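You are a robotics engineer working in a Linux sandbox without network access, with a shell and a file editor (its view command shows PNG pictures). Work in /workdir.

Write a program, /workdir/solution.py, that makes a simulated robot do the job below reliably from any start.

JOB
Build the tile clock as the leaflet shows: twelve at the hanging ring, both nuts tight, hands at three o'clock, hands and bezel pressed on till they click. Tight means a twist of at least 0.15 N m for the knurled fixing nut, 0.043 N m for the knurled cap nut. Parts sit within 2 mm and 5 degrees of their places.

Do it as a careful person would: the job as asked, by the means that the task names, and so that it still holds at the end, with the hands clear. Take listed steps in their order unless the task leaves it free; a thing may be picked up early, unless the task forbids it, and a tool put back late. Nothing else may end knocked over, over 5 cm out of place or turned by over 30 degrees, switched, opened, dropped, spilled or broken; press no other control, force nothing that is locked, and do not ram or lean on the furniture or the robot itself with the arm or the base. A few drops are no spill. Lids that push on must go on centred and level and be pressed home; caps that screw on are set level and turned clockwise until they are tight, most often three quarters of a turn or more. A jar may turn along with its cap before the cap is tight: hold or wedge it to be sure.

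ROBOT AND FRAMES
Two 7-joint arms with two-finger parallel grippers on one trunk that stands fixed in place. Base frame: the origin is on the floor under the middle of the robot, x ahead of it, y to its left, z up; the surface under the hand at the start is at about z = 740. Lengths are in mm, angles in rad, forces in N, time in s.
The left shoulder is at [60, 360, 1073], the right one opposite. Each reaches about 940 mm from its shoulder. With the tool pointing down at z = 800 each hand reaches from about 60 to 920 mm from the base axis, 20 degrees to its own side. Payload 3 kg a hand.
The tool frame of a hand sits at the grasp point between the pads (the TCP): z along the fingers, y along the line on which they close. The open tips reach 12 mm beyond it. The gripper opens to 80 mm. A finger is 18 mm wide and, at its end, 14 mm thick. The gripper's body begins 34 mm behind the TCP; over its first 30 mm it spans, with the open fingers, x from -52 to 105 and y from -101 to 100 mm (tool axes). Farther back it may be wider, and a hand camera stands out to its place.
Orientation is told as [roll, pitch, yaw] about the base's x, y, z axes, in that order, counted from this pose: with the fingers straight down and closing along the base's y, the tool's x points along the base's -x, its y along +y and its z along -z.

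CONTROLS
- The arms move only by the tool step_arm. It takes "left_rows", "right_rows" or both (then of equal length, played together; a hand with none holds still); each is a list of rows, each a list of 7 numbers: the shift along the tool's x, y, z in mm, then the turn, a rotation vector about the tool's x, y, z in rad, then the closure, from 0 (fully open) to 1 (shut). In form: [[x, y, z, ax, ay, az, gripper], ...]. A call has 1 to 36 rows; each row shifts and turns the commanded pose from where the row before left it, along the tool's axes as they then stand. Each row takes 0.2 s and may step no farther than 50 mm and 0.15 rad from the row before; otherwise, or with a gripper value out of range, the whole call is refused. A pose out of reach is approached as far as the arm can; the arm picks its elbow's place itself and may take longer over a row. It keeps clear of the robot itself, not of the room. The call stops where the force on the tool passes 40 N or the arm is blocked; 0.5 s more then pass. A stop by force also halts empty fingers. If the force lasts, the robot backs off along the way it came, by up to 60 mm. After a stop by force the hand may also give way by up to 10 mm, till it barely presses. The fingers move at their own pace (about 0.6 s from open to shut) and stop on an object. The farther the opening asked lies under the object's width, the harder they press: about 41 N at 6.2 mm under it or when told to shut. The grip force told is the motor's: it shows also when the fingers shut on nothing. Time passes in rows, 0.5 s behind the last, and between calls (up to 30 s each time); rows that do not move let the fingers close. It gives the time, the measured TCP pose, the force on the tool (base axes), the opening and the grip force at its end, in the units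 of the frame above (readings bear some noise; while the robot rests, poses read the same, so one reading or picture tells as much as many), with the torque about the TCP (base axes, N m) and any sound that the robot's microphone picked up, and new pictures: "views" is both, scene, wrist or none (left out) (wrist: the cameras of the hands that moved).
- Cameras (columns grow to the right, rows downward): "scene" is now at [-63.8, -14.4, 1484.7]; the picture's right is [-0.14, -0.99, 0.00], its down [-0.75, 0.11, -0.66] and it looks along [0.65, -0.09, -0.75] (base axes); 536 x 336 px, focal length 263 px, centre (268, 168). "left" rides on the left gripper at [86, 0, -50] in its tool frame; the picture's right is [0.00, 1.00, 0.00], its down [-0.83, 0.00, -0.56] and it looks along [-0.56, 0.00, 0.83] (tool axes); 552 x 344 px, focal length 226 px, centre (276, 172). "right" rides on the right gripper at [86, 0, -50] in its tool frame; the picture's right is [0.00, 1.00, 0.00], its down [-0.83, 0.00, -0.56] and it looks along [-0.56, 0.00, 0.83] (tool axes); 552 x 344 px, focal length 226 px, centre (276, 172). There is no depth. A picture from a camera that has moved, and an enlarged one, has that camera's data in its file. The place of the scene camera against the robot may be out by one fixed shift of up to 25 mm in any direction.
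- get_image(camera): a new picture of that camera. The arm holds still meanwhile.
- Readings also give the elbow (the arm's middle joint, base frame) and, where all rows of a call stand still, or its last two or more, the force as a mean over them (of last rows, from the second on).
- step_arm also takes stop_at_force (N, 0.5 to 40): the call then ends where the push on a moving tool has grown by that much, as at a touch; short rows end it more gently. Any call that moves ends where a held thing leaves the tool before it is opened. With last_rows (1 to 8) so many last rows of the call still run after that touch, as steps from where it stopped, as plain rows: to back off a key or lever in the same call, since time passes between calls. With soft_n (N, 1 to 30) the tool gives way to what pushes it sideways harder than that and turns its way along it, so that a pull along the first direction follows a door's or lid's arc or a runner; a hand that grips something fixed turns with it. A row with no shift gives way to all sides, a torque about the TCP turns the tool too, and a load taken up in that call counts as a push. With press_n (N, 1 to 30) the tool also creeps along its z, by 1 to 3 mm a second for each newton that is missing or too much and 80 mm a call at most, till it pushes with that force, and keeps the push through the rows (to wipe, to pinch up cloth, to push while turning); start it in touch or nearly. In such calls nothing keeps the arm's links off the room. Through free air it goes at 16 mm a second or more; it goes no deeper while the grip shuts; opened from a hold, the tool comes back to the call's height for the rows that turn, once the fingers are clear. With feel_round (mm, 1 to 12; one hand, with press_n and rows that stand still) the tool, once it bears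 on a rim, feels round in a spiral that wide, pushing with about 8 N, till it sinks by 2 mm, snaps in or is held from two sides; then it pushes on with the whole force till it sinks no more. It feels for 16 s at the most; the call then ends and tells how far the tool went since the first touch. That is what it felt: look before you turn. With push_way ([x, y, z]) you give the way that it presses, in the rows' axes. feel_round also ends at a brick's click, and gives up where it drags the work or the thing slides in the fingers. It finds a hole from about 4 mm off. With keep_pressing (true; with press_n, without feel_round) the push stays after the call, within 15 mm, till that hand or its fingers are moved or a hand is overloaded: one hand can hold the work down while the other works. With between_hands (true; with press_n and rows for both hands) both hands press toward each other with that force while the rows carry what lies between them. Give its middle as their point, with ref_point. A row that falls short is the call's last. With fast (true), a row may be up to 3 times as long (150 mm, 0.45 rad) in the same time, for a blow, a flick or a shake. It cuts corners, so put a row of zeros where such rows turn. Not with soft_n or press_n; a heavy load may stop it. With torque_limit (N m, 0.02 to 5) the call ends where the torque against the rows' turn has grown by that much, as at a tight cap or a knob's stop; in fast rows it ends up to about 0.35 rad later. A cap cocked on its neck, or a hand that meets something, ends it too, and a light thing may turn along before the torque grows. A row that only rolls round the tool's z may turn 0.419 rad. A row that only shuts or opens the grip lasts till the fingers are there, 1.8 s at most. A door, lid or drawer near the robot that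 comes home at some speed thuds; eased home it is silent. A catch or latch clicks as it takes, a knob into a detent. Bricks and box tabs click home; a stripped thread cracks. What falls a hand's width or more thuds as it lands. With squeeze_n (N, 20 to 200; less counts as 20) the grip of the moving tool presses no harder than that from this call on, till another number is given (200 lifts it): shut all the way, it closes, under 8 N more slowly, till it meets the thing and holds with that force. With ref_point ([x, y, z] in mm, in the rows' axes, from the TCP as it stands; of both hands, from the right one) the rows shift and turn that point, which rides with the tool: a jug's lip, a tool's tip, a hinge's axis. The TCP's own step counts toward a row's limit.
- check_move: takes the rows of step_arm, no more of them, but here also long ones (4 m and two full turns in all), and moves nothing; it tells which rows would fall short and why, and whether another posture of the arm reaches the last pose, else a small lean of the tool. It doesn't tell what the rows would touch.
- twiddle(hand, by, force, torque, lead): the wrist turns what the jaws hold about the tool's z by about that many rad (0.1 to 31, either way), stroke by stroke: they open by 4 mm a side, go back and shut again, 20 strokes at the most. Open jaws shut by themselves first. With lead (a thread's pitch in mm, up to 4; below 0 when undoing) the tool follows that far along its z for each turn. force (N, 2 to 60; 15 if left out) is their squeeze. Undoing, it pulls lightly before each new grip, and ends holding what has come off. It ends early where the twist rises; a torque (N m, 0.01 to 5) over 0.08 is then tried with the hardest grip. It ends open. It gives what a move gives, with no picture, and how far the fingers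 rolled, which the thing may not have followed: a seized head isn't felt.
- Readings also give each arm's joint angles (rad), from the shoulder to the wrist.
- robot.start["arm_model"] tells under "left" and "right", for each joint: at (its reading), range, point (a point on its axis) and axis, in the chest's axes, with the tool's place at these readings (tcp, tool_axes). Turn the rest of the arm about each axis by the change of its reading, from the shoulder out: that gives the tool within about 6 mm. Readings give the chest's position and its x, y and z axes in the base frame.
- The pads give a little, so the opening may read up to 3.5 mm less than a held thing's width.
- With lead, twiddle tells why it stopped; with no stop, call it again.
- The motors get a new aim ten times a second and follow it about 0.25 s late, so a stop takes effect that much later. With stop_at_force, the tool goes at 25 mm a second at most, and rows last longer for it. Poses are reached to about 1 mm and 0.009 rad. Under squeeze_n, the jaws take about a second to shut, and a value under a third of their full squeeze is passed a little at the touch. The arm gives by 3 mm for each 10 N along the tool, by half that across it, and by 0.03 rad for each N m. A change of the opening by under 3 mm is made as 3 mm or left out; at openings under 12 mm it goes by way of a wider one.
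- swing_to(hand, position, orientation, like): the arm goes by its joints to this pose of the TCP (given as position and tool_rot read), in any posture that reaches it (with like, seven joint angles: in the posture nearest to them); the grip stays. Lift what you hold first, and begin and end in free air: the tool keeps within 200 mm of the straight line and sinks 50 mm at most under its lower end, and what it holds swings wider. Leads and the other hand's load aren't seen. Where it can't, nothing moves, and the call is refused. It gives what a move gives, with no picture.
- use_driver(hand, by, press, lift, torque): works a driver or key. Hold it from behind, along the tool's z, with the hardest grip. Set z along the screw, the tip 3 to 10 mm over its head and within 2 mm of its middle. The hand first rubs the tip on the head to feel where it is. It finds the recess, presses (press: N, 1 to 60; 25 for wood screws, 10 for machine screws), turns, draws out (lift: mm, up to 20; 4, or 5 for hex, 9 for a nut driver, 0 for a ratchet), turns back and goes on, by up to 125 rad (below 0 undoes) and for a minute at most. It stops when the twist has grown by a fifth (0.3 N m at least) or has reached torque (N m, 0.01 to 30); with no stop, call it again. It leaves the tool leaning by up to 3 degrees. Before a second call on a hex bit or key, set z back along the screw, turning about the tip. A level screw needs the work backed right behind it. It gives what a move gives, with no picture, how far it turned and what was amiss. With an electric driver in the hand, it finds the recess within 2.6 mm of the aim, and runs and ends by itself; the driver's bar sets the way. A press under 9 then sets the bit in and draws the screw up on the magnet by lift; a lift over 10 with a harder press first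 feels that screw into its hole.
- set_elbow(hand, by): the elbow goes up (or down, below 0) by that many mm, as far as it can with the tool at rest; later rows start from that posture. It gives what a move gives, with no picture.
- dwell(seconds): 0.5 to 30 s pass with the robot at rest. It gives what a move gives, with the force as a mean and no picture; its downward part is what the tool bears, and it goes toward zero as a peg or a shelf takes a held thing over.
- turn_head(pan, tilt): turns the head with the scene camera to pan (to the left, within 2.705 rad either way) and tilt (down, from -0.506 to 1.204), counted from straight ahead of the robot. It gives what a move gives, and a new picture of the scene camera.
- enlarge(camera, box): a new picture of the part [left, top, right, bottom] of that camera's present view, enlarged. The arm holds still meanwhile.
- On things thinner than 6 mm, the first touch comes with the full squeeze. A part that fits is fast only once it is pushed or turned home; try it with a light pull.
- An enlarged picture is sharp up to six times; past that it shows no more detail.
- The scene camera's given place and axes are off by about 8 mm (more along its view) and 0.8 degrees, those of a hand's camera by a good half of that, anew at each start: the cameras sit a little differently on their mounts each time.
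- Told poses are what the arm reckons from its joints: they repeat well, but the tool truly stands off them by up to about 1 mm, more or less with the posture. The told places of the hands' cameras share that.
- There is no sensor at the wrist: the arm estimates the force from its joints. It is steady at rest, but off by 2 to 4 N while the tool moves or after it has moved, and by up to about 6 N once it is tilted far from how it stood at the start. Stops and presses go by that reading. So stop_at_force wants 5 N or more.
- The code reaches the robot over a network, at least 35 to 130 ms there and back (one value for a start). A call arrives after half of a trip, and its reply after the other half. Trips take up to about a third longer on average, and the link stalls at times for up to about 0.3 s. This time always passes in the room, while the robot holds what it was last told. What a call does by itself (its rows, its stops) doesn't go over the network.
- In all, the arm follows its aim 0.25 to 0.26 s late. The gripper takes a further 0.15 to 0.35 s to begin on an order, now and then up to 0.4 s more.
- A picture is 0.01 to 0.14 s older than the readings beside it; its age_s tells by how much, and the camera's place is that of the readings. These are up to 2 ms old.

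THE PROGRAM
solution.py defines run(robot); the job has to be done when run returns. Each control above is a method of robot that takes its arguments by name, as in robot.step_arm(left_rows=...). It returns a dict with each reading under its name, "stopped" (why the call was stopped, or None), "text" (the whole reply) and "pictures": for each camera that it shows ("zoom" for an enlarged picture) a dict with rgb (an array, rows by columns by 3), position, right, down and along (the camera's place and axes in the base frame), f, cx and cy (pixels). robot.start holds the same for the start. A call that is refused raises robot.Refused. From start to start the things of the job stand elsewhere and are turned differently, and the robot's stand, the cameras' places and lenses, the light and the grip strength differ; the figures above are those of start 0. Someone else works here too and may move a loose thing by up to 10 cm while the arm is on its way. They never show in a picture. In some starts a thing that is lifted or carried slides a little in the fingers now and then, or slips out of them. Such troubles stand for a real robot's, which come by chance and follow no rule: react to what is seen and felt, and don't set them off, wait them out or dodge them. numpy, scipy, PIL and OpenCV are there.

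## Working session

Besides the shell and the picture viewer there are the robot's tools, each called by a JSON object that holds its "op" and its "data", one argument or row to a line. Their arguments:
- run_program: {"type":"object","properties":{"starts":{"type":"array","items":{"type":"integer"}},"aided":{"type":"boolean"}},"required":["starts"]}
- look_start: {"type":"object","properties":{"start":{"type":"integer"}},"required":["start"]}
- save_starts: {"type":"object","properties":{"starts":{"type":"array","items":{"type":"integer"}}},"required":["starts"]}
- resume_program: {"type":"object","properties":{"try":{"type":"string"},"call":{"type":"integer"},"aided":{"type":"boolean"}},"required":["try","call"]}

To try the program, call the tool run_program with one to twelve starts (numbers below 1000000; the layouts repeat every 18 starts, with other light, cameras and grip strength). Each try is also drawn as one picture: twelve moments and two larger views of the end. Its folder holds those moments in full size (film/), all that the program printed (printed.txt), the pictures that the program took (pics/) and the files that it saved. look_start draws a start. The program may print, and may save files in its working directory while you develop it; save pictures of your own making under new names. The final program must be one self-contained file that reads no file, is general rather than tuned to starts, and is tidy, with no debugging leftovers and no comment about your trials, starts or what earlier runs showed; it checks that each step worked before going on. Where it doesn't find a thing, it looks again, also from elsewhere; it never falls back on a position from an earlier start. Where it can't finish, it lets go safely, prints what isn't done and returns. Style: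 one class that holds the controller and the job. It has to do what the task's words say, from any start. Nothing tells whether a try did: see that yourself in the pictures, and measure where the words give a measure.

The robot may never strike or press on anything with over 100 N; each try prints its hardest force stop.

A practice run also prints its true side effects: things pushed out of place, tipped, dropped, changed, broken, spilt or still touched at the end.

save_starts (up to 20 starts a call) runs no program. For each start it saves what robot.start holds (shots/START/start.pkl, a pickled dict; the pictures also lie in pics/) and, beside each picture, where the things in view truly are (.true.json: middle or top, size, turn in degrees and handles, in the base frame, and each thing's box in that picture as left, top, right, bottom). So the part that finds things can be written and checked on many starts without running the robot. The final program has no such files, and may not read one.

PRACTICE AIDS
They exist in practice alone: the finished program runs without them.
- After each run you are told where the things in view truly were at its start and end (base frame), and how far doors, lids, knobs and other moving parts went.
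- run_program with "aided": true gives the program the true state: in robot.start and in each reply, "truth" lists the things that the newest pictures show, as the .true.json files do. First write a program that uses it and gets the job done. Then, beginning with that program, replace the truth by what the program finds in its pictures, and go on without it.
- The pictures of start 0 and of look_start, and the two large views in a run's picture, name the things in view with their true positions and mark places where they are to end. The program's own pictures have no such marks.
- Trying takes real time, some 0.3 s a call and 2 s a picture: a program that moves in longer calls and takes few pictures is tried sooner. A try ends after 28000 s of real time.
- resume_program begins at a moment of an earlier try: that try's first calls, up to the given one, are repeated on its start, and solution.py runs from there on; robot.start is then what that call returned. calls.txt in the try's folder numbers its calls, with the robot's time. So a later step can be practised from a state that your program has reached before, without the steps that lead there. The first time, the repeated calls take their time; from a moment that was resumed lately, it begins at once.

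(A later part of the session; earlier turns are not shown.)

```bash
cd /workdir; sed -n 1,420p clock.py
```

```text
"""Builds the tile clock with two arms, guided by the hand cameras. Lengths in mm, angles in rad.

Every thing has a frame: a part's lies in the middle of its underside, the case's on the dial at the
spindle with x toward the hanging ring. Things are found by fitting their known edges to pictures.
"""
from itertools import product
from types import SimpleNamespace

import cv2
import numpy as np
from numpy.linalg import inv, norm
from scipy.ndimage import gaussian_filter, map_coordinates, maximum_filter
from scipy.optimize import least_squares
from scipy.spatial import cKDTree
from scipy.spatial.transform import Rotation

HANDS = ("left", "right")
SIDE = {"left": 1.0, "right": -1.0}
OTHER = {"left": "right", "right": "left"}
FINGERS_DOWN = np.diag([-1.0, 1.0, -1.0, 1.0])
FINGERTIP = 12.0
CAMERA_MOUNT = np.array([[0, -0.8268, -0.5625, 86], [1, 0, 0, 0], [0, -0.5625, 0.8268, -50], [0, 0, 0, 1]])
GREY, BRASS, COLOUR = np.array([[0.33, 0.34, 0.33]]), np.array([[0.6, 0.4, 0.0]]), np.eye(3)

HOUR = np.pi / 6
DIAL_HEIGHT = 24.0
SPINDLE_HEIGHT = 37.0
THREAD_HEIGHT = 20.0
TILE_HEIGHT = 9.93
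NUMERALS = ("XII", "I", "II", "III", "IIII", "V", "VI", "VII", "VIII", "IX", "X", "XI")
STEPS = ("XII", "III", "VI", "IX", "I", "II", "IIII", "V", "VII", "VIII", "X", "XI",
         "disc", "washer", "fixing nut", "bezel", "hour hand", "minute hand", "cap nut")
# For each letter: the width of its cell, and each stroke's place at the top, place at the foot and width.
LETTERS = {"I": (4.4, [(0, 0, 2.5)]),
           "V": (11.0, [(-3.6, 0, 2.5), (3.8, 0, 1.4)]),
           "X": (11.0, [(-3.6, 3.6, 2.5), (3.8, -3.8, 1.4)])}


# -------------------------------------------------------------------- frames

def frame(x=0.0, y=0.0, z=0.0, yaw=0.0):
    c, s = np.cos(yaw), np.sin(yaw)
    return np.array([[c, -s, 0, x], [s, c, 0, y], [0, 0, 1, z], [0, 0, 0, 1]], float)


def twist(six):
    """The frame for a shift and a rotation vector."""
    pose = frame(*six[:3])
    pose[:3, :3] = Rotation.from_rotvec(six[3:]).as_matrix()
    return pose


def untwist(pose):
    return np.r_[pose[:3, 3], Rotation.from_matrix(pose[:3, :3]).as_rotvec()]


def carry(pose, points):
    return np.asarray(points, float) @ pose[:3, :3].T + pose[:3, 3]


def wrap(angle):
    return (angle + np.pi) % (2 * np.pi) - np.pi


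def heading(pose):
    return np.arctan2(-pose[0, 1], pose[1, 1])


def turns(count):
    return np.arange(count) * 2 * np.pi / count


def upright(x, y, z, yaw=0.0, lean=0.0):
    """A tool pose; a positive lean points the fingers away from the camera's side."""
    return frame(x, y, z, yaw) @ FINGERS_DOWN @ twist([0, 0, 0, 0, -lean, 0])


def at_height(pose, z):
    return frame(z=z - pose[2, 3]) @ pose


def level(pose):
    return frame(*pose[:3, 3], heading(pose))


def tilt(pose):
    return np.arccos(min(abs(pose[2, 2]), 1))


def resting(pose):
    """A measured pose, made level unless the thing clearly lies aslant."""
    return level(pose) if tilt(pose) < 0.05 else pose


def apart(a, b):
    return norm(a[:2, 3] - b[:2, 3])


def plainest(fits):
    """Of some fits, the plainer ones first, the first that is nearly as good as any."""
    best = max(share for share, _ in fits)
    return next(fit for fit in fits if fit[0] >= best - 0.1)


def grid(xs, ys, zs):
    return np.array(list(product(xs, ys, zs)), float)


# -------------------------------------------------------------------- shapes

def line_edges(a, b, z, spacing, drop=0.0):
    """Edges are rows of point, normal toward the darker side, tangent and depth of the wall below."""
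    a, b = np.asarray(a, float), np.asarray(b, float)
    length = norm(b - a)
    dx, dy = (b - a) / length
    inset = min(2 / length, 0.35)
    along = np.linspace(inset, 1 - inset, max(2, int(length / spacing)))
    return np.array([[*(a + t * (b - a)), z, dy, -dx, 0, dx, dy, 0, drop] for t in along])


def polygon_edges(corners, z, spacing, drop=0.0):
    """An anticlockwise polygon is bright inside, a clockwise one dark."""
    return np.vstack([line_edges(a, b, z, spacing, drop) for a, b in zip(corners, np.roll(corners, -1, 0))])


def circle_edges(radius, z, drop=0.0, count=48, sign=1):
    c, s, o = np.cos(turns(count)), np.sin(turns(count)), np.zeros(count)
    return np.c_[radius * c, radius * s, o + z, sign * c, sign * s, o, -s, c, o, o + drop]


def moved(pose, edges):
    turn = pose[:3, :3].T
    return np.c_[carry(pose, edges[:, :3]), edges[:, 3:6] @ turn, edges[:, 6:9] @ turn, edges[:, 9]]


def wedge(inner, outer, gap):
    """Corners of one hour's sector between two distances from the spindle, a gap short of its borders."""
    near, far = np.array([inner, outer]) * np.tan(HOUR / 2) - gap / np.cos(HOUR / 2)
    return np.array([[inner, -near], [outer, -far], [outer, far], [inner, near]]) - [65, 0]


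def strokes(numeral):
    """The raised strokes of a numeral as clockwise polygons."""
    left = sum(LETTERS[letter][0] for letter in numeral) / 2
    for letter in numeral:
        cell, bars = LETTERS[letter]
        for top, foot, width in bars:
            top, foot, half = left - cell / 2 - top, left - cell / 2 - foot, width / 2
            yield np.array([[-3, foot + half], [18, top + half], [18, top - half], [-3, foot - half]], np.float32)
        left -= cell


def inked(numeral, points):
    return np.any([[cv2.pointPolygonTest(stroke, point, True) > -0.1 for point in points[:, :2].tolist()]
                   for stroke in strokes(numeral)], axis=0)


def numeral_edges(numeral):
    edges = np.vstack([polygon_edges(stroke, TILE_HEIGHT, 3.5, -0.55) for stroke in strokes(numeral)])
    return edges[~inked(numeral, edges[:, :2] - 1.2 * edges[:, 3:5])]


def pointer_edges(half_outline):
    """The edges of a clock hand from one side of its blade, tail first."""
    side = np.array(half_outline, float)
    blade = polygon_edges(np.vstack([side * [1, -1], side[-2::-1]]), 1.5, 2.5, 1.5)
    hub = circle_edges(7.5, 5, 5)
    return np.vstack([blade[np.abs(blade[:, 0]) > 12], hub[np.abs(hub[:, 1]) > 3]])


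def thing(edges, colour, yaws, body=None, grain=3.0, **more):
    """How a thing looks, the turns in which it is sought, and the points of its body that the hands must miss."""
    return SimpleNamespace(edges=edges, colour=colour, yaws=np.array(yaws, float), round=len(yaws) == 1,
                           body=edges[:, :3] if body is None else body, grain=grain, **more)


def tile(hour):
    numeral = numeral_edges(NUMERALS[hour])
    return thing(np.vstack([TILE_FACE, polygon_edges(TILE, TILE_HEIGHT, 3, TILE_HEIGHT), numeral]), GREY, turns(36),
                 np.vstack([TILE_FACE[:, :3], grid((-12, 0, 12), (-5, 5), (TILE_HEIGHT,))]), marks=numeral,
                 handle=(3, 0, TILE_HEIGHT), ink=inked(NUMERALS[hour], FACE_POINTS), rise=10,
                 seat=frame(yaw=-hour * HOUR) @ frame(65, 0, -4), entry=4, width=50,
                 grips=[upright(0, 0, FINGERTIP + 5, yaw) for yaw in (-np.pi / 2, np.pi / 2)])


def spindle_part(edges, rest, seat, width, tips, hour=None, **more):
    """A part that rests on the board and goes over the spindle; tips is the fingertips' height over its underside."""
    return thing(np.vstack(edges), COLOUR, [0] if hour is None else turns(90), grain=1.2, rest=frame(*rest),
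                 seat=frame(z=seat, yaw=-(hour or 0) * HOUR), entry=(THREAD_HEIGHT if seat < THREAD_HEIGHT else SPINDLE_HEIGHT) - seat,
                 width=width, rise=16,
                 grips=[upright(0, 0, FINGERTIP + tips, yaw) for yaw in turns(12 if hour is None else 2)], **more)


TILE = wedge(40.15, 89.83, 1.75)
TILE_FACE = polygon_edges(TILE, TILE_HEIGHT, 3)
FACE_POINTS = grid(np.arange(-2, 17, 0.5), np.arange(-13, 13.1, 0.5), (TILE_HEIGHT + 0.3,))
POCKET = moved(frame(65), polygon_edges(wedge(39.2, 90.6, 1.0)[::-1], 0, 5))
POCKET[POCKET[:, 0] < 39.3, 2] = -0.3
RIM = circle_edges(99.35, 0.2, 0, 96)
RING = moved(frame(124.35, 0, -12.9), np.vstack([circle_edges(13.65, 0, 0, 24)[np.r_[:9, 16:24]],
                                                 circle_edges(8.6, 0, 0, 16, -1)]))
HUB = SimpleNamespace(points=[(0, 0, 5)], opening=8.5)
SLOPE = np.array([[1, 0, 0.55, -8], [0, 1, 0, 0], [0, 0, 1, 0], [0, 0, 0, 1]])
THINGS = {
    "tile": thing(TILE_FACE, GREY, turns(36)),
    **{numeral: tile(hour) for hour, numeral in enumerate(NUMERALS)},
    "disc": spindle_part([circle_edges(29, 2.3, 2.3, 72), circle_edges(5.4, 8, 0, 16, -1)], (7.4, 62.1, 16), 0, 24, 3.2),
    "washer": spindle_part([circle_edges(11, 3), circle_edges(5.4, 3, 0, 24, -1)], (0, 0, 17), 8, 22, -0.5),
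    "fixing nut": spindle_part([circle_edges(11.7, 7), circle_edges(5, 7, 0, 24, -1)], (48, 0.2, 14), 11, 24, 1.0,
                               thread=SimpleNamespace(pitch=1.5, length=9.0, squeeze=20, torque=0.2)),
    "hour hand": spindle_part([pointer_edges([(-17, 4.4), (-7.5, 2.7), (8, 2.3), (39, 1.7), (39.1, 5), (44, 6.5),
                                              (50, 2.3), (58, 0)])], (83.6, 76.4, 18), 20, 15, 0.7, hour=3, push=HUB),
    "minute hand": spindle_part([pointer_edges([(-17, 3.5), (-7.5, 2.2), (8, 1.9), (69, 1.2), (69.1, 3), (72, 4),
                                                (76.5, 1.5), (82, 0)])], (103.9, 38.5, 18), 25, 15, 0.7, hour=0, push=HUB),
    "cap nut": spindle_part([circle_edges(7, 9, 9)], (94, 0.4, 13.5), 30, 14, 2.5,
                            thread=SimpleNamespace(pitch=0.7, length=4.3, squeeze=15, torque=0.06)),
    "bezel": thing(np.vstack([circle_edges(86, 10.6, 0, 144, -1), circle_edges(101.45, 14.3, 4, 48)]), COLOUR, [0],
                   np.vstack([circle_edges(r, 14, 0, 72)[:, :3] for r in (87, 104)]),
                   seat=frame(z=-4), entry=12, width=18, rise=14,
                   push=SimpleNamespace(points=circle_edges(95, 16.5, 0, 4)[[0, 2, 1, 3], :3], opening=0),
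                   grips=[frame(yaw=place) @ upright(95, 0, FINGERTIP + 8, yaw)
                          for place in turns(18) for yaw in (-np.pi / 2, np.pi / 2)]),
    "case": thing(RIM, BRASS, [0],
                  np.vstack([circle_edges(107, -4, 0, 96), RING, *[circle_edges(r, 0, 0, r // 2) for r in range(20, 101, 16)],
                             *[circle_edges(r, z, 0, 8) for r, z in ((5, 8), (5, 16), (3, 25), (2, SPINDLE_HEIGHT))]])[:, :3],
                  handle=(0, 0, 31)),
    "board": thing(polygon_edges([(-27.5, -21.3), (195, -21.3), (195, 101.8), (-27.5, 101.8)], 10, 5),
                   np.array([[1.0, 0, 0]]), np.linspace(-1.4, 1.4, 57), handle=(58, 36, 10)),
    "leaflet": thing(line_edges((0, 216), (0, -216), 0, 8), GREY, np.linspace(-0.4, 0.4, 21),
                     carry(SLOPE, grid((0,), np.arange(-232, 233, 16), np.arange(0, 270, 16))),
                     zone=(frame(850, -50), (170, 150))),
    "wall": thing(line_edges((0, 200), (0, -200), 0, 8), GREY, np.linspace(-0.4, 0.4, 21),
                  grid((-5,), np.arange(-400, 401, 25), np.arange(20, 400, 40)), 6,
                  zone=(frame(600, 560, 0, np.pi / 2), (170, 0))),
}
ON_BOARD = [name for name in STEPS if hasattr(THINGS[name], "rest")]

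# Heights of the tool over the table: for carrying and close looks, and for looking over the whole table.
HOVER, OVERVIEW = 100.0, 340.0
PARKED = {"left": upright(420, 340, 1080), "right": upright(420, -500, 1080)}
STATIONS = (("left", 660, 230), ("left", 400, 230), ("right", 660, -280), ("right", 400, -280),
            ("right", 520, -480), ("right", 560, -60), ("left", 300, 60), ("left", 540, 300))
# Views of the dial for calibrating a camera: turn, lean, and how far the camera stands back and above.
CALIBRATION = ((0, 0, 130, 200), (-1.9, 0, 120, 180), (1.2, 0, 120, 180),
               (1.2, 0.5, 180, 160), (0, -0.3, 60, 170), (0, 0, 110, 125))


class ClockBuilder:
    """A step that goes wrong raises RuntimeError; the part is then sought afresh and the step is tried again."""

    def __init__(self, robot):
        self.robot = robot
        self.now = robot.start
        self.lens = {hand: robot.start["pictures"][hand] for hand in HANDS}
        self.mount = {hand: CAMERA_MOUNT for hand in HANDS}
        self.closure = {hand: 0.0 for hand in HANDS}
        self.hand = "left"
        self.heights = {hand: 740.0 for hand in HANDS}
        self.snaps = 0
        self.places = {}  # where each loose thing was last seen
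        self.fitted = {}  # the parts that are in the clock, in the case's frame
        self.load = None  # the name of the part in the working hand
        self.held = None  # that part's pose in the tool's frame

    # ---------------------------------------------------------------- the arms

    def act(self, control, **args):
        reply = getattr(self.robot, control)(**args)
        if "left_position" in reply:
            self.now = reply
        self.snaps += any(word in str(reply.get("heard")) for word in ("snap", "click"))
        return reply

    def tool(self):
        pose = frame(*self.now[self.hand + "_position"])
        pose[:3, :3] = Rotation.from_euler("xyz", self.now[self.hand + "_tool_rot"]).as_matrix()
        return pose @ FINGERS_DOWN

    @property
    def table(self):
        """The table's height as the working arm reckons it."""
        return self.heights[self.hand]

    def opening(self):
        return self.now[self.hand + "_gripper_width"]

    @staticmethod
    def shoulder(hand):
        return np.array([60.0, 360.0 * SIDE[hand], 1073.0])

    def bearing(self, hand, pose):
        dx, dy = pose[:2, 3] - self.shoulder(hand)[:2]
        return np.arctan2(dy, dx)

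    def wrist_turn(self, hand, pose):
        """How far the last joint stands from the middle of its range."""
        return wrap(heading(pose) - self.bearing(hand, pose) + SIDE[hand] * np.pi / 4)

    def reach(self, hand, pose):
        """How much farther the arm could stretch; the wrist joint sits on a circle behind the tool."""
        axis = pose[:3, 2]
        way = self.shoulder(hand) - pose[:3, 3] + 220 * axis
        along = way @ axis
        return 706 - np.hypot(along, norm(way - along * axis) - 88)

    def everything(self):
        return {**self.places, **{name: self.places["case"] @ pose for name, pose in self.fitted.items()}}

    def obstacles(self, without=()):
        return np.vstack([np.zeros((1, 3))] + [carry(pose, THINGS[name].body)
                                               for name, pose in self.everything().items() if name not in without])

    @staticmethod
    def clearance(pose, opening, obstacles, load=None):
        """The least distance of some points from the hand, taken as a few boxes, and from a load's points."""
        half = opening / 2
        boxes = np.array([[(-9, half, -10), (9, half + 14, FINGERTIP)], [(-11, half, -22), (11, half + 28, -10)],
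                          [(-14, half, -34), (14, half + 60, -22)], [(-52, 0, -108), (30, 103, -34)],
                          [(30, 0, -100), (112, 20, -40)], [(-80, 0, -260), (80, 80, -108)]])
        points = carry(inv(pose), obstacles)
        mirrored = np.c_[points[:, 0], np.abs(points[:, 1]), points[:, 2]]
        gaps = [np.maximum(low - mirrored, mirrored - high) for low, high in boxes]
        if load is not None:
            gaps.append(np.maximum(load.min(0) - points, points - load.max(0)))
        return norm(np.maximum(gaps, 0), axis=2).min()

    def strain(self, hand, pose, opening, obstacles):
        """Small for a comfortable pose; infinite for one out of reach or too close to something."""
        reach, wrist = self.reach(hand, pose), 2.75 - abs(self.wrist_turn(hand, pose))
        if reach <= 0 or wrist <= 0 or apart(pose, PARKED[OTHER[hand]]) < 240:
            return np.inf
        room = self.clearance(pose, opening, obstacles) - 1.5
        return 30 / (reach + 5) + max(reach - 320, 0) / 40 + 0.5 / (wrist + 0.1) + 5 / (room + 1) if room > 0 else np.inf

    def between(self, start, goal, step):
        """Poses from start to goal that turn the way round which the wrist allows."""
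        ends = []
        for pose in (start, goal):
            yaw = self.wrist_turn(self.hand, pose) + self.bearing(self.hand, pose) - SIDE[self.hand] * np.pi / 4
            ends.append(np.r_[pose[:3, 3], yaw, untwist(inv(upright(0, 0, 0, yaw)) @ pose)[3:]])
        change = ends[1] - ends[0]
        count = int(max(norm(change[:3]) / step, norm(change[3:]) / 0.13)) + 1
        return [upright(*p[:4]) @ twist(np.r_[0, 0, 0, p[4:]]) for p in np.linspace(*ends, count + 1)[1:]]

    def play(self, steps, **options):
        rows = [[*map(float, step), self.closure[self.hand]] for step in steps]
        return self.act("step_arm", **{self.hand + "_rows": rows}, **options)["stopped"]

    def stay(self, count, **options):
        return self.play(np.zeros((count, 6)), **options)

    def move(self, *goals, step=45.0, **options):
        """Goes through the goals in straight lines; tells why it was stopped, if it was."""
        poses = [self.tool()]
        for goal in goals:
            poses += self.between(poses[-1], goal, step)
        for first in range(1, len(poses), 36):
            way = [self.tool()] + poses[first:first + 36]
            stopped = self.play([untwist(inv(a) @ b) for a, b in zip(way, way[1:])], **options)
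            if stopped:
                return stopped
        return None

    def go(self, *goals, **options):
        stopped = self.move(*goals, **options)
        if stopped or norm(self.tool()[:3, 3] - goals[-1][:3, 3]) > 20:
            raise RuntimeError(stopped or "the arm fell short")

    def lower(self, goal):
        """Goes on gently until it is at the goal or touches something; tells how far short it ended."""
        self.move(goal, step=5, stop_at_force=7)
        return self.tool()[2, 3] - goal[2, 3]

    def sink(self, depth):
        """Goes straight down by as much, past light touches, until the load bears."""
        goal = frame(z=-depth) @ self.tool()
        for _ in range(3):
            before = self.tool()[2, 3]
            if self.lower(at_height(self.tool(), goal[2, 3])) < 2.5 or before - self.tool()[2, 3] < 0.6:
                return

    def rise(self):
        pose = self.tool()
        if pose[2, 3] < self.table + HOVER - 5:
            self.go(at_height(pose, self.table + HOVER), step=15)

    def settle(self, goal, point=(0, 0, 0)):
        """Nudges the tool until a point that rides with it stands where it would with the tool at the goal."""
        for tolerance in (0.35, 0.4, 0.5, 0.6, 0.7):
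            error = carry(goal, point) - carry(self.tool(), point)
            off = np.abs(error) > tolerance * np.array([1, 1, 1.6])
            if not off.any():
                return
            nudge = off * np.sign(error) * np.clip(np.abs(error), 0.55, 3)
            self.play([np.r_[nudge @ self.tool()[:3, :3], 0, 0, 0]])

    def posture(self, pose):
        """Joint angles for a tool pose with the elbow straight up, where it keeps clear of the wall."""
        upper, fore, axis = np.hypot(316, 82.5), np.hypot(384, 82.5), pose[:3, 2]
        bearing = self.bearing(self.hand, pose @ frame(z=-207))
        outward = np.array([np.cos(bearing), np.sin(bearing), 0])
        pitch = np.arctan2(-axis @ outward, -axis[2])
        wrist = pose[:3, 3] - 207 * axis - self.shoulder(self.hand)
        out, up = wrist @ outward - 88 * np.cos(pitch), wrist[2] + 88 * np.sin(pitch)
        span = min(np.hypot(out, up), upper + fore - 1)
        shoulder = np.arctan2(out, up) - np.arccos((upper ** 2 + span ** 2 - fore ** 2) / (2 * upper * span)) - 0.255
        elbow = np.arccos((span ** 2 - upper ** 2 - fore ** 2) / (2 * upper * fore)) + 0.467
        return [-SIDE[self.hand] * bearing, shoulder, 0, elbow, 0, np.pi - shoulder - elbow + pitch,
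                SIDE[self.hand] * self.wrist_turn(self.hand, pose) - np.pi / 4]

    def swing(self, pose):
        stopped = self.act("swing_to", hand=self.hand, position=pose[:3, 3].tolist(), like=self.posture(pose),
                           orientation=Rotation.from_matrix((pose @ FINGERS_DOWN)[:3, :3]).as_euler("xyz").tolist())["stopped"]
        if stopped:
            raise RuntimeError(stopped)

    def travel(self, goal):
        """Takes the empty hand over to a pose, in short swings, at the lowest height that clears everything."""
        obstacles = self.obstacles()
        sag = min(70 * self.now[self.hand + "_joint angles"][2] ** 2, 80)  # while a swivelled elbow comes upright
```

```bash
cd /workdir; sed -n 420,780p clock.py
```

```text
        sag = min(70 * self.now[self.hand + "_joint angles"][2] ** 2, 80)  # while a swivelled elbow comes upright
        for height in self.table + HOVER + sag + np.array([0, 30, 60, 100, 160, 240]):
            start, end = (at_height(pose, max(height, pose[2, 3])) for pose in (self.tool(), goal))
            way = self.between(start, end, 25)
            if all(self.clearance(pose, self.opening(), obstacles) > 6 for pose in way):
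                break
        if start[2, 3] > self.tool()[2, 3] + 5:
            self.go(start, step=15)
        for leg in np.array_split(way, norm(end[:3, 3] - start[:3, 3]) // 180 + 1):
            self.swing(leg[-1])
        if end[2, 3] > goal[2, 3] + 5:
            self.go(goal)

    def convey(self, goal):
        """Carries the load to above a pose, low over whatever lies below it, so that it has not far to fall."""
        start, obstacles, body = self.tool(), self.obstacles([self.load]), THINGS[self.load].body
        load = carry(self.held, np.vstack([body, body * [1, 1, 0]]))

        def lowest(pose):
            z = self.table + 160
            while z > min(start[2, 3], self.table + 50) and self.clearance(at_height(pose, z - 2), self.opening(), obstacles, load) > 6:
                z -= 2
            return z

        way = [start] + self.between(start, at_height(goal, start[2, 3]), 20)
        self.go(*map(at_height, way, maximum_filter([lowest(pose) for pose in way], 3)), step=25)

    def jaws(self, opening):
        self.closure[self.hand] = float(np.clip(1 - opening / 80, 0, 1))
        self.stay(2, squeeze_n=200)

    def park(self):
        if apart(self.tool(), PARKED[self.hand]) > 20:
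            self.rise()
            self.travel(PARKED[self.hand])

    def use(self, hand):
        """Makes a hand the working one and takes the other out of its way."""
        self.hand = OTHER[hand]
        self.park()
        self.hand = hand

    def nearer_hand(self, pose):
        return min(HANDS, key=lambda hand: apart(frame(*self.shoulder(hand)), pose))

    # ---------------------------------------------------------------- the cameras

    def look(self, points=None, margin=0.0):
        """A picture from the working hand's camera, enlarged round the points where some are given."""
        tool = self.tool()
        if points is None:
            picture = self.act("get_image", camera=self.hand)["pictures"][self.hand]
        else:
            lens = self.lens[self.hand]
            size = np.array(lens["rgb"].shape[1::-1], float)
            points = np.vstack([points + shift for shift in grid((-margin, margin), (-margin, margin), (0,))])
            uv = np.clip(self.project({**lens, "eye": tool @ self.mount[self.hand]}, points), 0, size)
            half = size / 2 * np.clip(np.max(np.ptp(uv, axis=0) / size), 1 / 6, 0.99)
            middle = np.clip((uv.min(0) + uv.max(0)) / 2, half, size - half)
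            box = np.r_[middle - half, middle + half].tolist()
            picture = self.act("enlarge", camera=self.hand, box=box)["pictures"]["zoom"]
        axes = np.array([picture["right"], picture["down"], picture["along"]], float).T
        tool[:3, :3] = Rotation.from_matrix(axes @ CAMERA_MOUNT[:3, :3].T).as_matrix()
        view = {**picture, "tool": tool, "eye": tool @ self.mount[self.hand]}
        half = self.opening() / 2
        tip = grid((-10.5, 10.5), (half - 1.5, half + 16), (-12, 12.5))
        root = np.vstack([tip[tip[:, 2] < 0], grid((-14, 14), (half + 12, half + 62), (-36,))])
        return self.covered(view, [carry(tool, solid * [1, side, 1]) for solid in (tip, root) for side in (1, -1)])

    def look_at(self, name, pose, margin):
        return self.look(carry(pose, THINGS[name].edges[:, :3]), margin)

    def covered(self, view, solids):
        """The view with the pixels blanked that some convex solids hide."""
        mask = np.zeros(view["rgb"].shape[:2], np.uint8)
        for corners in solids:
            cv2.fillConvexPoly(mask, cv2.convexHull(np.rint(self.project(view, corners)).astype(np.int32)), 1)
        pixels = view["pixels"] if "pixels" in view else gaussian_filter(view["rgb"].astype(float), (0.9, 0.9, 0))
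        return {**view, "pixels": np.where(mask[..., None], np.nan, pixels)}

    @staticmethod
    def project(view, points):
        seen = carry(inv(view["eye"]), points)
        return seen[..., :2] / np.maximum(seen[..., 2:], 1.0) * view["f"] + [view["cx"] - 0.5, view["cy"] - 0.5]

    @staticmethod
    def sample(view, colour, uv):
        """Layers of weighted colour at some pixels; with a single layer, edges count by their sign."""
        layers = np.moveaxis(view["pixels"] @ colour.T, 2, 0)
        return np.array([map_coordinates(layer, [uv[..., 1], uv[..., 0]], order=1, cval=np.nan) for layer in layers])

    def search(self, view, shape, pose, half):
        """Scores and poses, best first, at which a shape shows within half of a level pose."""
        edges, grain = shape.edges, shape.grain
        size = int(norm(edges[:, :2], axis=1).max() / grain) + 2
        xs, ys = (np.arange(-n, n + 1) * grain for n in np.ceil(np.broadcast_to(half, 2) / grain) + size)
        plane = np.dstack([*np.meshgrid(xs, ys), np.full((len(ys), len(xs)), np.median(edges[:, 2]))])
        plan = self.sample(view, shape.colour, self.project(view, carry(pose, plane)))
        dy, dx = np.nan_to_num(np.gradient(plan, axis=(1, 2)))
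        power = min(len(plan), 2)
        field = np.sum((-dx - 1j * dy) ** power, 0) / np.sum(dx * dx + dy * dy + 16, 0) ** (power / 2)
        field = cv2.GaussianBlur(np.dstack([field.real, field.imag]).astype(np.float32), (0, 0), 0.8)
        scores = []
        for yaw in shape.yaws:
            turned = moved(frame(yaw=yaw), edges)
            normals = (turned[:, 3] + 1j * turned[:, 4]) ** power / len(edges)
            columns, rows = np.rint(turned[:, :2] / grain).astype(int).T + size
            pattern = np.zeros((2 * size + 1, 2 * size + 1, 2), np.float32)
            np.add.at(pattern, (rows, columns), np.c_[normals.real, normals.imag])
            scores.append(cv2.matchTemplate(field, pattern, cv2.TM_CCORR))
        best, which = np.max(scores, 0), np.argmax(scores, 0)
        peaks = zip(*np.nonzero((best == maximum_filter(best, size)) & (best > 0.2)))
        return [(best[r, c], pose @ frame(xs[c + size], ys[r + size], 0, shape.yaws[which[r, c]]))
                for r, c in sorted(peaks, key=lambda peak: -best[peak])]

    def match(self, view, shape, pose, span):
        """Where the picture changes most steeply across each edge, within span mm of its expected place.

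        A wall that faces the camera is taken at its foot.
        """
        edges = shape.edges.copy()
        eye = carry(inv(pose), view["eye"][:3, 3])
        edges[:, 2] -= edges[:, 9] * (np.sum((eye - edges[:, :3]) * edges[:, 3:6], 1) > 0)
        placed = moved(pose, edges)
        uv = self.project(view, placed[:, :3])
        along, outward = (self.project(view, placed[:, :3] + 0.1 * way) - uv for way in (placed[:, 6:9], placed[:, 3:6]))
        across = along[:, ::-1] * [1, -1] / np.maximum(norm(along, axis=1, keepdims=True), 1e-9)
        across *= np.sign(np.sum(outward * across, 1, keepdims=True))
        scale = view["f"] / np.maximum(carry(inv(view["eye"]), placed[:, :3])[:, 2], 1.0)
        reach = np.clip(span * np.median(scale), 2.5, 60)
        steps = np.arange(-reach - 1, reach + 1.25, 0.5)
        profile = self.sample(view, shape.colour, uv[:, None] + steps[:, None] * across[:, None])
        fall = profile[..., :-2] - profile[..., 2:]
        fall = fall[0] if len(fall) == 1 else norm(fall, axis=0)
        shown = ~np.isnan(fall).any(1)
        fall = np.nan_to_num(fall)
        peak = np.clip(fall.argmax(1), 1, fall.shape[1] - 2)
        before, top, after = (fall[np.arange(len(fall)), peak + k] for k in (-1, 0, 1))
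        offset = steps[peak + 1] + 0.25 * (before - after) / np.minimum(before - 2 * top + after, -1e-6)
        found = shown & (top > 3) & (top >= before) & (top >= after)
        return SimpleNamespace(points=edges[found, :3], uv=(uv + offset[:, None] * across)[found],
                               across=across[found], scale=scale[found], shown=shown.sum())

    def misses(self, view, pose, matched):
        """How far, in mm, a posed thing's edges lie from where they were matched."""
        return np.sum((self.project(view, carry(pose, matched.points)) - matched.uv) * matched.across, 1) / matched.scale

    @staticmethod
    def softened(misses, scale):
        return np.sign(misses) * np.sqrt(np.log1p((misses / scale) ** 2))

    def fit(self, views, shape, pose, slack, spans=(3, 1.5, 0.7)):
        """Fits a shape's edges to pictures; slack is the play sideways, in height, in tilt and in turn.

        Gives the share of the edges in sight that agree, in the worst of the pictures, and the pose.
        """
        slack = np.array(slack, float)[[0, 0, 1, 2, 2, 3]]
        change = np.zeros(6)
        for span in spans:
            pairs = [(view, self.match(view, shape, pose @ twist(change * slack), span)) for view in views]

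            def misses(x):
                return np.concatenate([self.misses(view, pose @ twist(x * slack), matched) for view, matched in pairs])

            weight = 4 / np.sqrt(16 + len(misses(change)))
            change = least_squares(lambda x: np.r_[weight * self.softened(misses(x), 0.05 + span / 8), x],
                                   change, max_nfev=15).x
        pose = pose @ twist(change * slack)
        return min(np.sum(np.abs(self.misses(view, pose, matched)) < 0.25 + 0.7 / matched.scale)
                   / max(matched.shown, len(shape.edges) / 4) for view, matched in pairs), pose

    def spot(self, view, name, guess, half, astray=False):
        """The best fit of a thing within half of a guess; one that has gone astray may lie higher, lower or aslant."""
        shape = THINGS[name]
        starts = [guess] + [pose for _, pose in self.search(view, shape, level(guess), half)[:2]]
        slack = (*((10, 10, 0.1) if astray else (4, 0.5, 0.005)), 0.001 if shape.round else 0.1)
        return max((self.fit([view], shape, start, slack) for start in starts), key=lambda fit: fit[0])

    def read(self, view, pose):
        """The numeral on the tile at a pose, or None."""
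        face = self.sample(view, GREY, self.project(view, carry(pose, FACE_POINTS)))[0]
        if np.isnan(face).any() or face.std() < 3:
            return None
        likeness = {numeral: -np.corrcoef(face, THINGS[numeral].ink)[0, 1] for numeral in NUMERALS}
        numeral = max(likeness, key=likeness.get)
        return numeral if likeness[numeral] > 0.7 else None

    # ---------------------------------------------------------------- finding things

    def dial(self):
        """The case's edges as they show with the parts fitted so far."""
        edges = [RING] + ([] if "bezel" in self.fitted else [RIM])
        for hour, numeral in enumerate(NUMERALS):
            if numeral in self.fitted:
                edges.append(moved(self.fitted[numeral], THINGS[numeral].marks[::3]))
            else:
                beside = [NUMERALS[(hour + step) % 12] in self.fitted for step in (1, -1)]
                hidden = beside[0] & (POCKET[:, 4] > 0.9) | beside[1] & (POCKET[:, 4] < -0.9)
                edges.append(moved(frame(yaw=-hour * HOUR), POCKET[~hidden]))
        return thing(np.vstack(edges), BRASS, turns(12))

    def fit_case(self, view, guess, spans=(2.5, 1.2, 0.7)):
        rise = 6 if self.mount[self.hand] is CAMERA_MOUNT else 0.5
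        share, pose = self.fit([view], self.dial(), guess, (5, rise, 0.001, 0.05), spans)
        return share, level(pose)

    def spot_case(self, view, guess):
        """The best fit of the case near a guess of its middle; the hanging ring tells its turn."""
        outline = "bezel" if "bezel" in self.fitted else "case"
        inset = self.fitted.get(outline, frame())
        middle = level(self.spot(view, outline, guess @ inset, 20)[1] @ inv(inset))
        poses = [pose for _, pose in self.search(view, thing(RING, BRASS, turns(360), grain=1.5), middle, 0)]
        return max((self.fit_case(view, pose @ frame(yaw=turn), (4, 2, 1)) for pose in poses or [middle]
                    for turn in (0, -0.05, 0.05)), key=lambda fit: fit[0])

    def recognise(self, kind, guess, astray):
        """Takes a closer look at a likely spot; gives the name of the thing there, which is noted, or None."""
        view = self.look_at(kind, guess, 30 if kind == "case" else 15)
        share, pose = self.spot_case(view, guess) if kind == "case" else self.spot(view, kind, guess, 10, astray)
        name = self.read(view, pose) if kind == "tile" else kind
        if share < 0.5 or name is None or name in self.fitted:
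            return None
        self.note(name, pose)
        return name

    def scan(self, wanted, astray=False):
        """Seeks things in one wide picture; gives those that are still wanted."""
        view, wanted = self.look(), list(wanted)
        kinds = {name: "tile" if name in NUMERALS else name for name in wanted}
        for kind in dict.fromkeys(kinds.values()):
            shape = THINGS[kind]
            if hasattr(shape, "zone"):
                middle, half = shape.zone
                for score, pose in self.search(view, shape, at_height(middle, self.table), half)[:1]:
                    if score > 0.75:
                        self.places[kind] = pose
                        wanted.remove(kind)
                continue
            x, y, z = view["tool"][:3, 3]
            floors = [DIAL_HEIGHT] if kind == "case" else [0, 15, 30] if astray else [0]
            guesses = [found for floor in floors
                       for found in self.search(view, shape, frame(x, y, self.table + floor), 1.25 * (z - self.table))]
            known = [pose[:3, 3] for name, pose in self.everything().items()
                     if name not in wanted and not {name, kind} & {"board", "case", "bezel"}]
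            chances = 4 if astray else 2
            for _, guess in sorted(guesses, key=lambda found: -found[0]):
                if not chances or kind not in [kinds[name] for name in wanted]:
                    break
                if all(self.off_sight(view, guess[:3, 3], point) > 8 for point in known):
                    name = self.recognise(kind, guess, astray)
                    known.append(guess[:3, 3])
                    chances -= name is None
                    wanted = [other for other in wanted if other != name]
        return wanted

    @staticmethod
    def off_sight(view, target, point):
        """How far a point lies from the line of sight to a target."""
        sight = target - view["eye"][:3, 3]
        return norm(np.cross(point - target, sight)) / norm(sight)

    def find(self, wanted, astray=False):
        """Seeks things from one station after another."""
        for hand, x, y in STATIONS:
            if wanted:
                self.use(hand)
                self.travel(upright(x, y, self.table + OVERVIEW))
                wanted = self.scan(wanted, astray)
        if wanted:
            raise RuntimeError("not found: " + ", ".join(wanted))

    def viewpoint(self, middle, turn, lean, back, above):
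        """A tool pose with the camera on a thing, drawn back to where the arm reaches it and has room."""
        yaw = self.bearing(self.hand, middle) + turn * SIDE[self.hand]
        pose = upright(0, 0, 0, yaw, lean)
        pose[:3, 3] = middle[:3, 3] + carry(frame(yaw=yaw), (-back, 0, above)) - carry(pose, CAMERA_MOUNT[:3, 3])
        homeward = frame(*carry(frame(yaw=self.bearing(self.hand, middle)), (-10, 0, 3)))
        obstacles = self.obstacles()
        for _ in range(40):
            if self.reach(self.hand, pose) < 10 or self.clearance(pose, 80, obstacles) < 15:
                pose = homeward @ pose
        return pose

    def seek(self, name):
        """Finds a thing again: from several sides round where it was last seen, then from all stations."""
        last = at_height(self.places[name], self.table)
        self.use(self.nearer_hand(last))
        self.jaws(80)
        for turn, above in ((0, 260), (-1.5, 220), (1.2, 220)):
            self.travel(self.viewpoint(last, turn, 0, 0.5 * above, above))
            if not self.scan([name], name in STEPS):
                return
        self.find([name], name in STEPS)

    def calibrate(self):
        """Finds how the working hand's camera sits on its mount, and the table's height, from views of the dial."""
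        dial, case, pairs = self.dial(), self.places["case"], []
        self.jaws(80)
        for station in CALIBRATION:
            self.travel(self.viewpoint(case, *station))
            view = self.look_at("case", case, 5)
            starts = [pose for _, pose in self.search(view, thing(dial.edges, BRASS, [0], grain=1.5), case, 25)[:1]]
            for start in starts:
                share, pose = self.fit([view], dial, start, (5, 5, 0.02, 0.03), (4, 2, 1))
                if share > 0.6:
                    pairs.append((view, self.match(view, dial, pose, 1)))
        if len(pairs) < 4:
            raise RuntimeError("too few views of the dial")

        def misses(x):
            off = [self.misses({**view, "eye": view["tool"] @ CAMERA_MOUNT @ twist(x[:6])}, case @ twist(x[6:12]), matched)
                   - x[12] / matched.scale for view, matched in pairs]
            return np.r_[0.3 * self.softened(np.concatenate(off), 0.3), x[:3] / 5, x[3:6] / 0.01, x[8] / 5, x[9:11] / 0.003]

        x = least_squares(misses, np.zeros(13), x_scale="jac").x
        self.mount[self.hand] = CAMERA_MOUNT @ twist(x[:6])
        self.places["case"] = level(case @ twist(x[6:12]))
        self.heights[self.hand] = self.places["case"][2, 3] - DIAL_HEIGHT

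    def track_case(self):
        """Measures the case afresh from where the hand is; gives the picture."""
        case = self.places["case"]
        view = self.look_at("case", case, 10)
        if self.load and self.load != "bezel":
            corners = carry(view["tool"] @ self.held, THINGS[self.load].body)
            view = self.covered(view, [np.vstack([corners + [0, 0, 2], corners - [0, 0, 12]])])
        share, pose = self.fit_case(view, at_height(case, self.table + DIAL_HEIGHT))
        if share < 0.5:
            share, pose = self.spot_case(view, at_height(case, self.table + DIAL_HEIGHT))
        if share < 0.5:
            raise RuntimeError("the case is not where it was")
        self.places["case"] = pose
        return view

    # ---------------------------------------------------------------- handling parts

    def plan(self, name, source, target):
        """The easiest way to take a part from one pose to another: strain, hand, grip and the pose it ends in."""
        part, options = THINGS[name], []
        around = self.obstacles([name])
        beside = self.obstacles([name, "case", *self.fitted]) if apart(target, self.places["case"]) < 70 else around
        for hand in HANDS:
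            picks = [self.strain(hand, level(source) @ grip, part.width + 10, around) for grip in part.grips]
            puts = [self.strain(hand, target @ grip, part.width + 7, beside) for grip in part.grips]
            pairs = [(np.argmin(picks), np.argmin(puts))] if part.round else [(k, k) for k in range(len(picks))]
            options += [SimpleNamespace(strain=picks[a] + puts[b], hand=hand, grip=part.grips[a],
                                        end=target @ part.grips[b] @ inv(part.grips[a])) for a, b in pairs]
        return min(options, key=lambda option: option.strain)

    def seat(self, name):
        return self.places["case"] @ THINGS[name].seat

    def riders(self, name):
        """The things that move when one is pushed over the table."""
        if name == "board":
            return [part for part in ON_BOARD if part in self.places
                    and apart(self.places[part], self.places[name] @ THINGS[part].rest) < 5]
        return list(self.fitted) if name == "case" else []

    def room(self, name):
        """A function that tells how far a thing at some pose would lie from all the others."""
```

```bash
cd /workdir; sed -n 780,1080p clock.py
```

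```text
        """A function that tells how far a thing at some pose would lie from all the others."""
        others = cKDTree(self.obstacles([name, *self.riders(name)])[:, :2])
        return lambda pose: others.query(carry(pose, THINGS[name].body)[:, :2])[0].min()

    def slide_goal(self, name, strain, farthest):
        """The near spot of least strain to which a thing can be pushed in a straight line."""
        start, room = self.places[name], self.room(name)
        least, options = min(room(start) - 0.5, 10), []
        for yaw in turns(16):
            for length in np.arange(10, farthest + 1, 10):
                spot = frame(length * np.cos(yaw), length * np.sin(yaw)) @ start
                if room(spot) < least:
                    break
                options.append((strain(spot) + length / 40, spot))
        cost, spot = min(options, key=lambda option: option[0], default=(np.inf, None))
        if cost == np.inf:
            raise RuntimeError(f"there is nowhere to push the {name}")
        return spot

    def slide(self, name, spot):
        """Drags a thing over the table: the case by its spindle, a flat thing under the shut fingertips."""
        start, riders, opening = self.places[name], self.riders(name), 24 * (name == "case")
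        around = self.obstacles([name, *riders])
        near = around if name == "case" else self.obstacles([name])
        options = []
        for hand, yaw, lean in product(HANDS, turns(16), (0, 0.15, 0.3)):
            touch = frame(*THINGS[name].handle) @ upright(0, 0, 0, yaw, lean) @ frame(-9 * (lean > 0), 0, -FINGERTIP)
            options.append((self.strain(hand, start @ touch, opening, near) + lean
                            + self.strain(hand, spot @ touch, opening, around), hand, touch))
        strain, hand, touch = min(options, key=lambda option: option[0])
        if strain == np.inf:
            raise RuntimeError(f"no hand gets at the {name}")
        self.use(hand)
        self.jaws(opening)
        self.travel(at_height(start @ touch, self.table + HOVER))
        pose = self.glance(name)[1]
        if self.lower(frame(z=-4 * (name != "case")) @ level(pose) @ touch) > 7:
            raise RuntimeError(f"something is in the way over the {name}")
        self.jaws(0)
        shift = frame(*(spot[:2, 3] - pose[:2, 3]))
        self.places.update({other: shift @ self.places[other] for other in [name, *riders] if other in self.places})
        pressed = frame(z=-3.5 * (name != "case")) @ self.tool()
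        self.go(pressed, shift @ pressed, step=6)
        self.jaws(opening)
        self.rise()
        self.glance(name)

    def glance(self, name):
        """Checks from where the hand is that a thing lies where it was last seen; gives the picture and its pose."""
        if name == "case":
            return self.track_case(), self.places[name]
        view = self.look_at(name, self.places[name], 15)
        share, pose = self.spot(view, name, self.places[name], 15)
        if share < 0.5 or name in NUMERALS and self.read(view, pose) != name:
            raise RuntimeError(f"the {name} is not where it was")
        self.note(name, pose)
        return view, pose

    def note(self, name, pose):
        if name == "board":
            parts = self.riders(name) if name in self.places else ON_BOARD
            self.places.update({part: pose @ THINGS[part].rest for part in parts})
        self.places[name] = pose

    def spare_reach(self, case):
        """How much reach is left at the farthest of the work that remains on a case at some pose."""
        spare = [self.reach(self.nearer_hand(self.places["board"]), case @ upright(0, 0, 25))]
        spare += [max(self.reach(hand, case @ THINGS[name].seat @ THINGS[name].grips[0]) for hand in HANDS)
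                  for name in NUMERALS if name not in self.fitted]
        return min(spare)

    def draw_case_near(self):
        if self.spare_reach(self.places["case"]) < 3:
            self.slide("case", self.slide_goal("case", lambda spot: 0 if self.spare_reach(spot) > 15 else np.inf, 200))

    def free_spots(self, name):
        room = self.room(name)
        spots = [frame(x, y, self.table) for x in range(340, 700, 60) for y in range(-360, 200, 60)]
        return [spot @ frame(yaw=yaw) for spot in spots if room(spot) > 40 and apart(spot, self.places["case"]) > 110
                for yaw in (turns(1) if THINGS[name].round else turns(8))]

    def bring(self, name):
        """Gets a part to where one hand can both take and fit it: by pushing it or by setting it down elsewhere."""
        pose, seat = self.places[name], self.seat(name)
        if name in self.riders("board"):
            rest = THINGS[name].rest
            self.slide("board", self.slide_goal("board", lambda spot: self.plan(name, spot @ rest, seat).strain, 40))
        elif self.plan(name, pose, pose).strain == np.inf:
            self.slide(name, self.slide_goal(name, lambda spot: min(
                self.plan(name, spot, seat).strain, self.plan(name, spot, spot).strain + 3), 160))
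        else:
            plans = [(self.plan(name, pose, spot), self.plan(name, spot, seat)) for spot in self.free_spots(name)]
            first, second = min(plans, key=lambda pair: pair[0].strain + pair[1].strain)
            if first.strain + second.strain == np.inf:
                raise RuntimeError(f"there is nowhere to set the {name} down")
            self.use(first.hand)
            self.pick(name, first.grip)
            self.set_down(first.end)

    def set_down(self, pose):
        goal = pose @ inv(self.held)
        self.convey(goal)
        self.lower(frame(z=-2) @ goal)
        self.release()
        self.rise()

    def pick(self, name, grip):
        part, pose = THINGS[name], self.places[name]
        self.jaws(part.width + 10)
        self.travel(at_height(resting(pose) @ grip, self.table + HOVER))
        high, pose = self.glance(name)
        if self.lower(frame(z=part.rise) @ resting(pose) @ grip) > 3:
            raise RuntimeError(f"something is in the way over the {name}")
        low = self.look_at(name, pose, 4)
        turn = 0.001 if part.round else 0.03
        share, pose = plainest([self.fit([high, low], part, pose, (2, 0.4, 0.005, turn), (1.5, 0.7)),
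                                self.fit([high, low], part, pose, (4, 4, 0.03, turn))])
        if share < 0.5:
            raise RuntimeError(f"the {name} is not where it was")
        self.places[name] = pose
        if self.lower(resting(pose) @ grip) > 3:
            raise RuntimeError(f"something is in the way beside the {name}")
        self.settle(resting(pose) @ grip)
        self.jaws(0)
        if abs(self.opening() - part.width + 1) > 3:
            raise RuntimeError(f"the grip on the {name} is wrong")
        self.load, self.held = name, inv(self.tool()) @ pose
        self.held[1, 3] = inv(grip)[1, 3]
        self.go(frame(z=part.rise) @ self.tool(), step=8)

    def check_load(self):
        """Measures how the part sits in the fingers now; if it has slid, then most likely downward."""
        part = THINGS[self.load]
        if abs(self.opening() - part.width + 1) > 3:
            raise RuntimeError(f"the {self.load} is out of the fingers")
        view = self.look_at(self.load, frame(z=-2) @ self.tool() @ self.held, 8)
        pose, turn = view["tool"] @ self.held, 0.001 if part.round else 0.02
        fits = [self.fit([view], part, frame(z=-drop) @ pose, (0.4, 3, 0.01, turn), (2, 1, 0.6)) for drop in (0, 3, 6)]
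        if max(share for share, _ in fits) < 0.4:
            fits.append(self.spot(view, self.load, pose, 10, astray=True))
        share, pose = plainest(fits)
        if share < 0.4:
            raise RuntimeError(f"the {self.load} has shifted in the fingers")
        self.held = inv(view["tool"]) @ pose

    def release(self):
        self.jaws(THINGS[self.load].width + 7)
        self.places[self.load] = self.tool() @ self.held
        self.load = None

    def offer(self, seat, bearing):
        """Lowers the held part toward a seat in the case until it bears, no more than bearing above the seat."""
        part = THINGS[self.load]

        def gap():
            return (self.tool() @ self.held)[2, 3] - (self.places["case"] @ seat)[2, 3]

        for attempt in range(3):
            self.convey(self.places["case"] @ seat @ inv(self.held))
            self.track_case()
            self.check_load()
            above = self.places["case"] @ frame(z=part.entry + 1.5) @ seat @ inv(self.held)
            if self.lower(above) < 6:
                self.settle(above, self.held[:3, 3])
                self.sink(gap() + 2)
            if gap() > bearing:
                self.check_load()
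            if bearing < gap() < part.entry + 3:
                self.stay(4, press_n=8, feel_round=2 + attempt)
            if gap() < bearing:
                return
        raise RuntimeError(f"the {self.load} does not go in")

    def measure(self, name):
        """Where a part that was let go sits in the case's frame."""
        part = THINGS[name]
        self.rise()
        self.track_case()
        view = self.look_at(name, self.seat(name), 6)
        shape = thing(np.vstack([TILE_FACE, part.marks]), GREY, part.yaws) if name in NUMERALS else part
        share, pose = self.fit([view], shape, self.seat(name), (1, 1, 0.01, 0.001 if part.round else 0.05), (2, 1, 0.6))
        return share, inv(self.places["case"]) @ pose

    def screw(self, name):
        part = THINGS[name]
        thread, height, rolled = part.thread, part.thread.length, 0.0

        def take_up():
            seat = self.places["case"] @ part.seat
            goal = at_height(upright(*seat[:3, 3], self.bearing(self.hand, seat)),
                             seat[2, 3] + height + part.grips[0][2, 3])
            self.go(goal, step=10)
            self.settle(goal)

        while rolled < 2 * np.pi * thread.length / thread.pitch + 6:
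            take_up()
            reply = self.act("twiddle", hand=self.hand, by=8, lead=thread.pitch, force=thread.squeeze, torque=thread.torque)
            self.closure[self.hand] = 1 - self.opening() / 80
            rolled += reply["fingers rolled"] + 1
            height = max(0.0, height - reply["fingers rolled"] * thread.pitch / (2 * np.pi))
            if reply["stopped"] and height < 1:
                break
        take_up()
        self.jaws(0)
        self.play([[0, 0, 0, 0, 0, 0.05]] * 14)
        self.jaws(part.width + 8)

    def press(self, name):
        """Pushes a part home with the fingertips: a clock hand on both sides of the spindle, the bezel along its rim."""
        part, snaps = THINGS[name], self.snaps
        for point in part.push.points:
            spot = self.seat(name) @ frame(*point)
            hand = self.hand if self.reach(self.hand, spot @ FINGERS_DOWN) > 10 else self.nearer_hand(spot)
            touch = upright(*spot[:2, 3], spot[2, 3] + FINGERTIP, self.bearing(hand, spot))
            self.rise()
            self.use(hand)
            self.jaws(part.push.opening)
            self.travel(at_height(touch, self.table + HOVER))
            self.lower(frame(z=part.entry + 2) @ touch)
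            self.settle(frame(z=part.entry + 2) @ touch)
            self.lower(touch)
            for force in (12, 18, 24, 30):
                self.stay(6, press_n=force)
                if self.snaps > snaps:
                    return

    def fetch(self, name):
        """Takes a part to its seat and lets it go there."""
        part = THINGS[name]
        self.draw_case_near()
        for _ in range(3):
            plan = self.plan(name, self.places[name], self.seat(name))
            if plan.strain < np.inf:
                break
            self.bring(name)
        else:
            raise RuntimeError(f"no hand can both take and fit the {name}")
        seat = inv(self.places["case"]) @ plan.end
        self.use(plan.hand)
        self.pick(name, plan.grip)
        self.offer(seat, part.thread.length + 1.5 if hasattr(part, "thread") else 6 if name == "bezel" else 1.5 if name in NUMERALS else 2.5)
        self.release()

    def install(self, name):
        part = THINGS[name]
        self.fetch(name)
        if hasattr(part, "thread"):
            self.screw(name)
        elif hasattr(part, "push"):
            self.measure(name)
            self.press(name)
        share, pose = self.measure(name)
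        self.fitted[name] = pose
        del self.places[name]

    def recover(self, name):
        """After a mishap: frees the hand, then finds the case and the part afresh."""
        self.stay(4)
        if self.load and self.opening() > 3:
            spot = min(self.free_spots(self.load), key=lambda spot: apart(spot, self.tool()))
            self.set_down(frame(*spot[:3, 3], heading(self.tool() @ self.held)))
        elif self.load:
            self.places[self.load], self.load = self.tool() @ self.held, None
        self.jaws(min(self.opening() + 7, 80))
        self.rise()
        for lost in ["case"] + ["board"] * (name in ON_BOARD) + [name]:
            self.seek(lost)

    def survey(self):
        self.find(["case", "leaflet"])
        for hand in HANDS[::-1]:
            self.use(hand)
            self.calibrate()
        self.find(["leaflet", "wall", "board", "bezel", *NUMERALS])

    def build(self):
        if "board" not in self.places:
            self.survey()
        for name in STEPS:
            for attempt in range(5):
                if name in self.fitted:
                    break
                try:
                    if attempt:
                        self.recover(name)
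                    self.install(name)
                except (RuntimeError, self.robot.Refused) as trouble:
                    print(f"{name}: {trouble}")
            else:
                return
        self.park()


def run(robot):
    ClockBuilder(robot).build()
```

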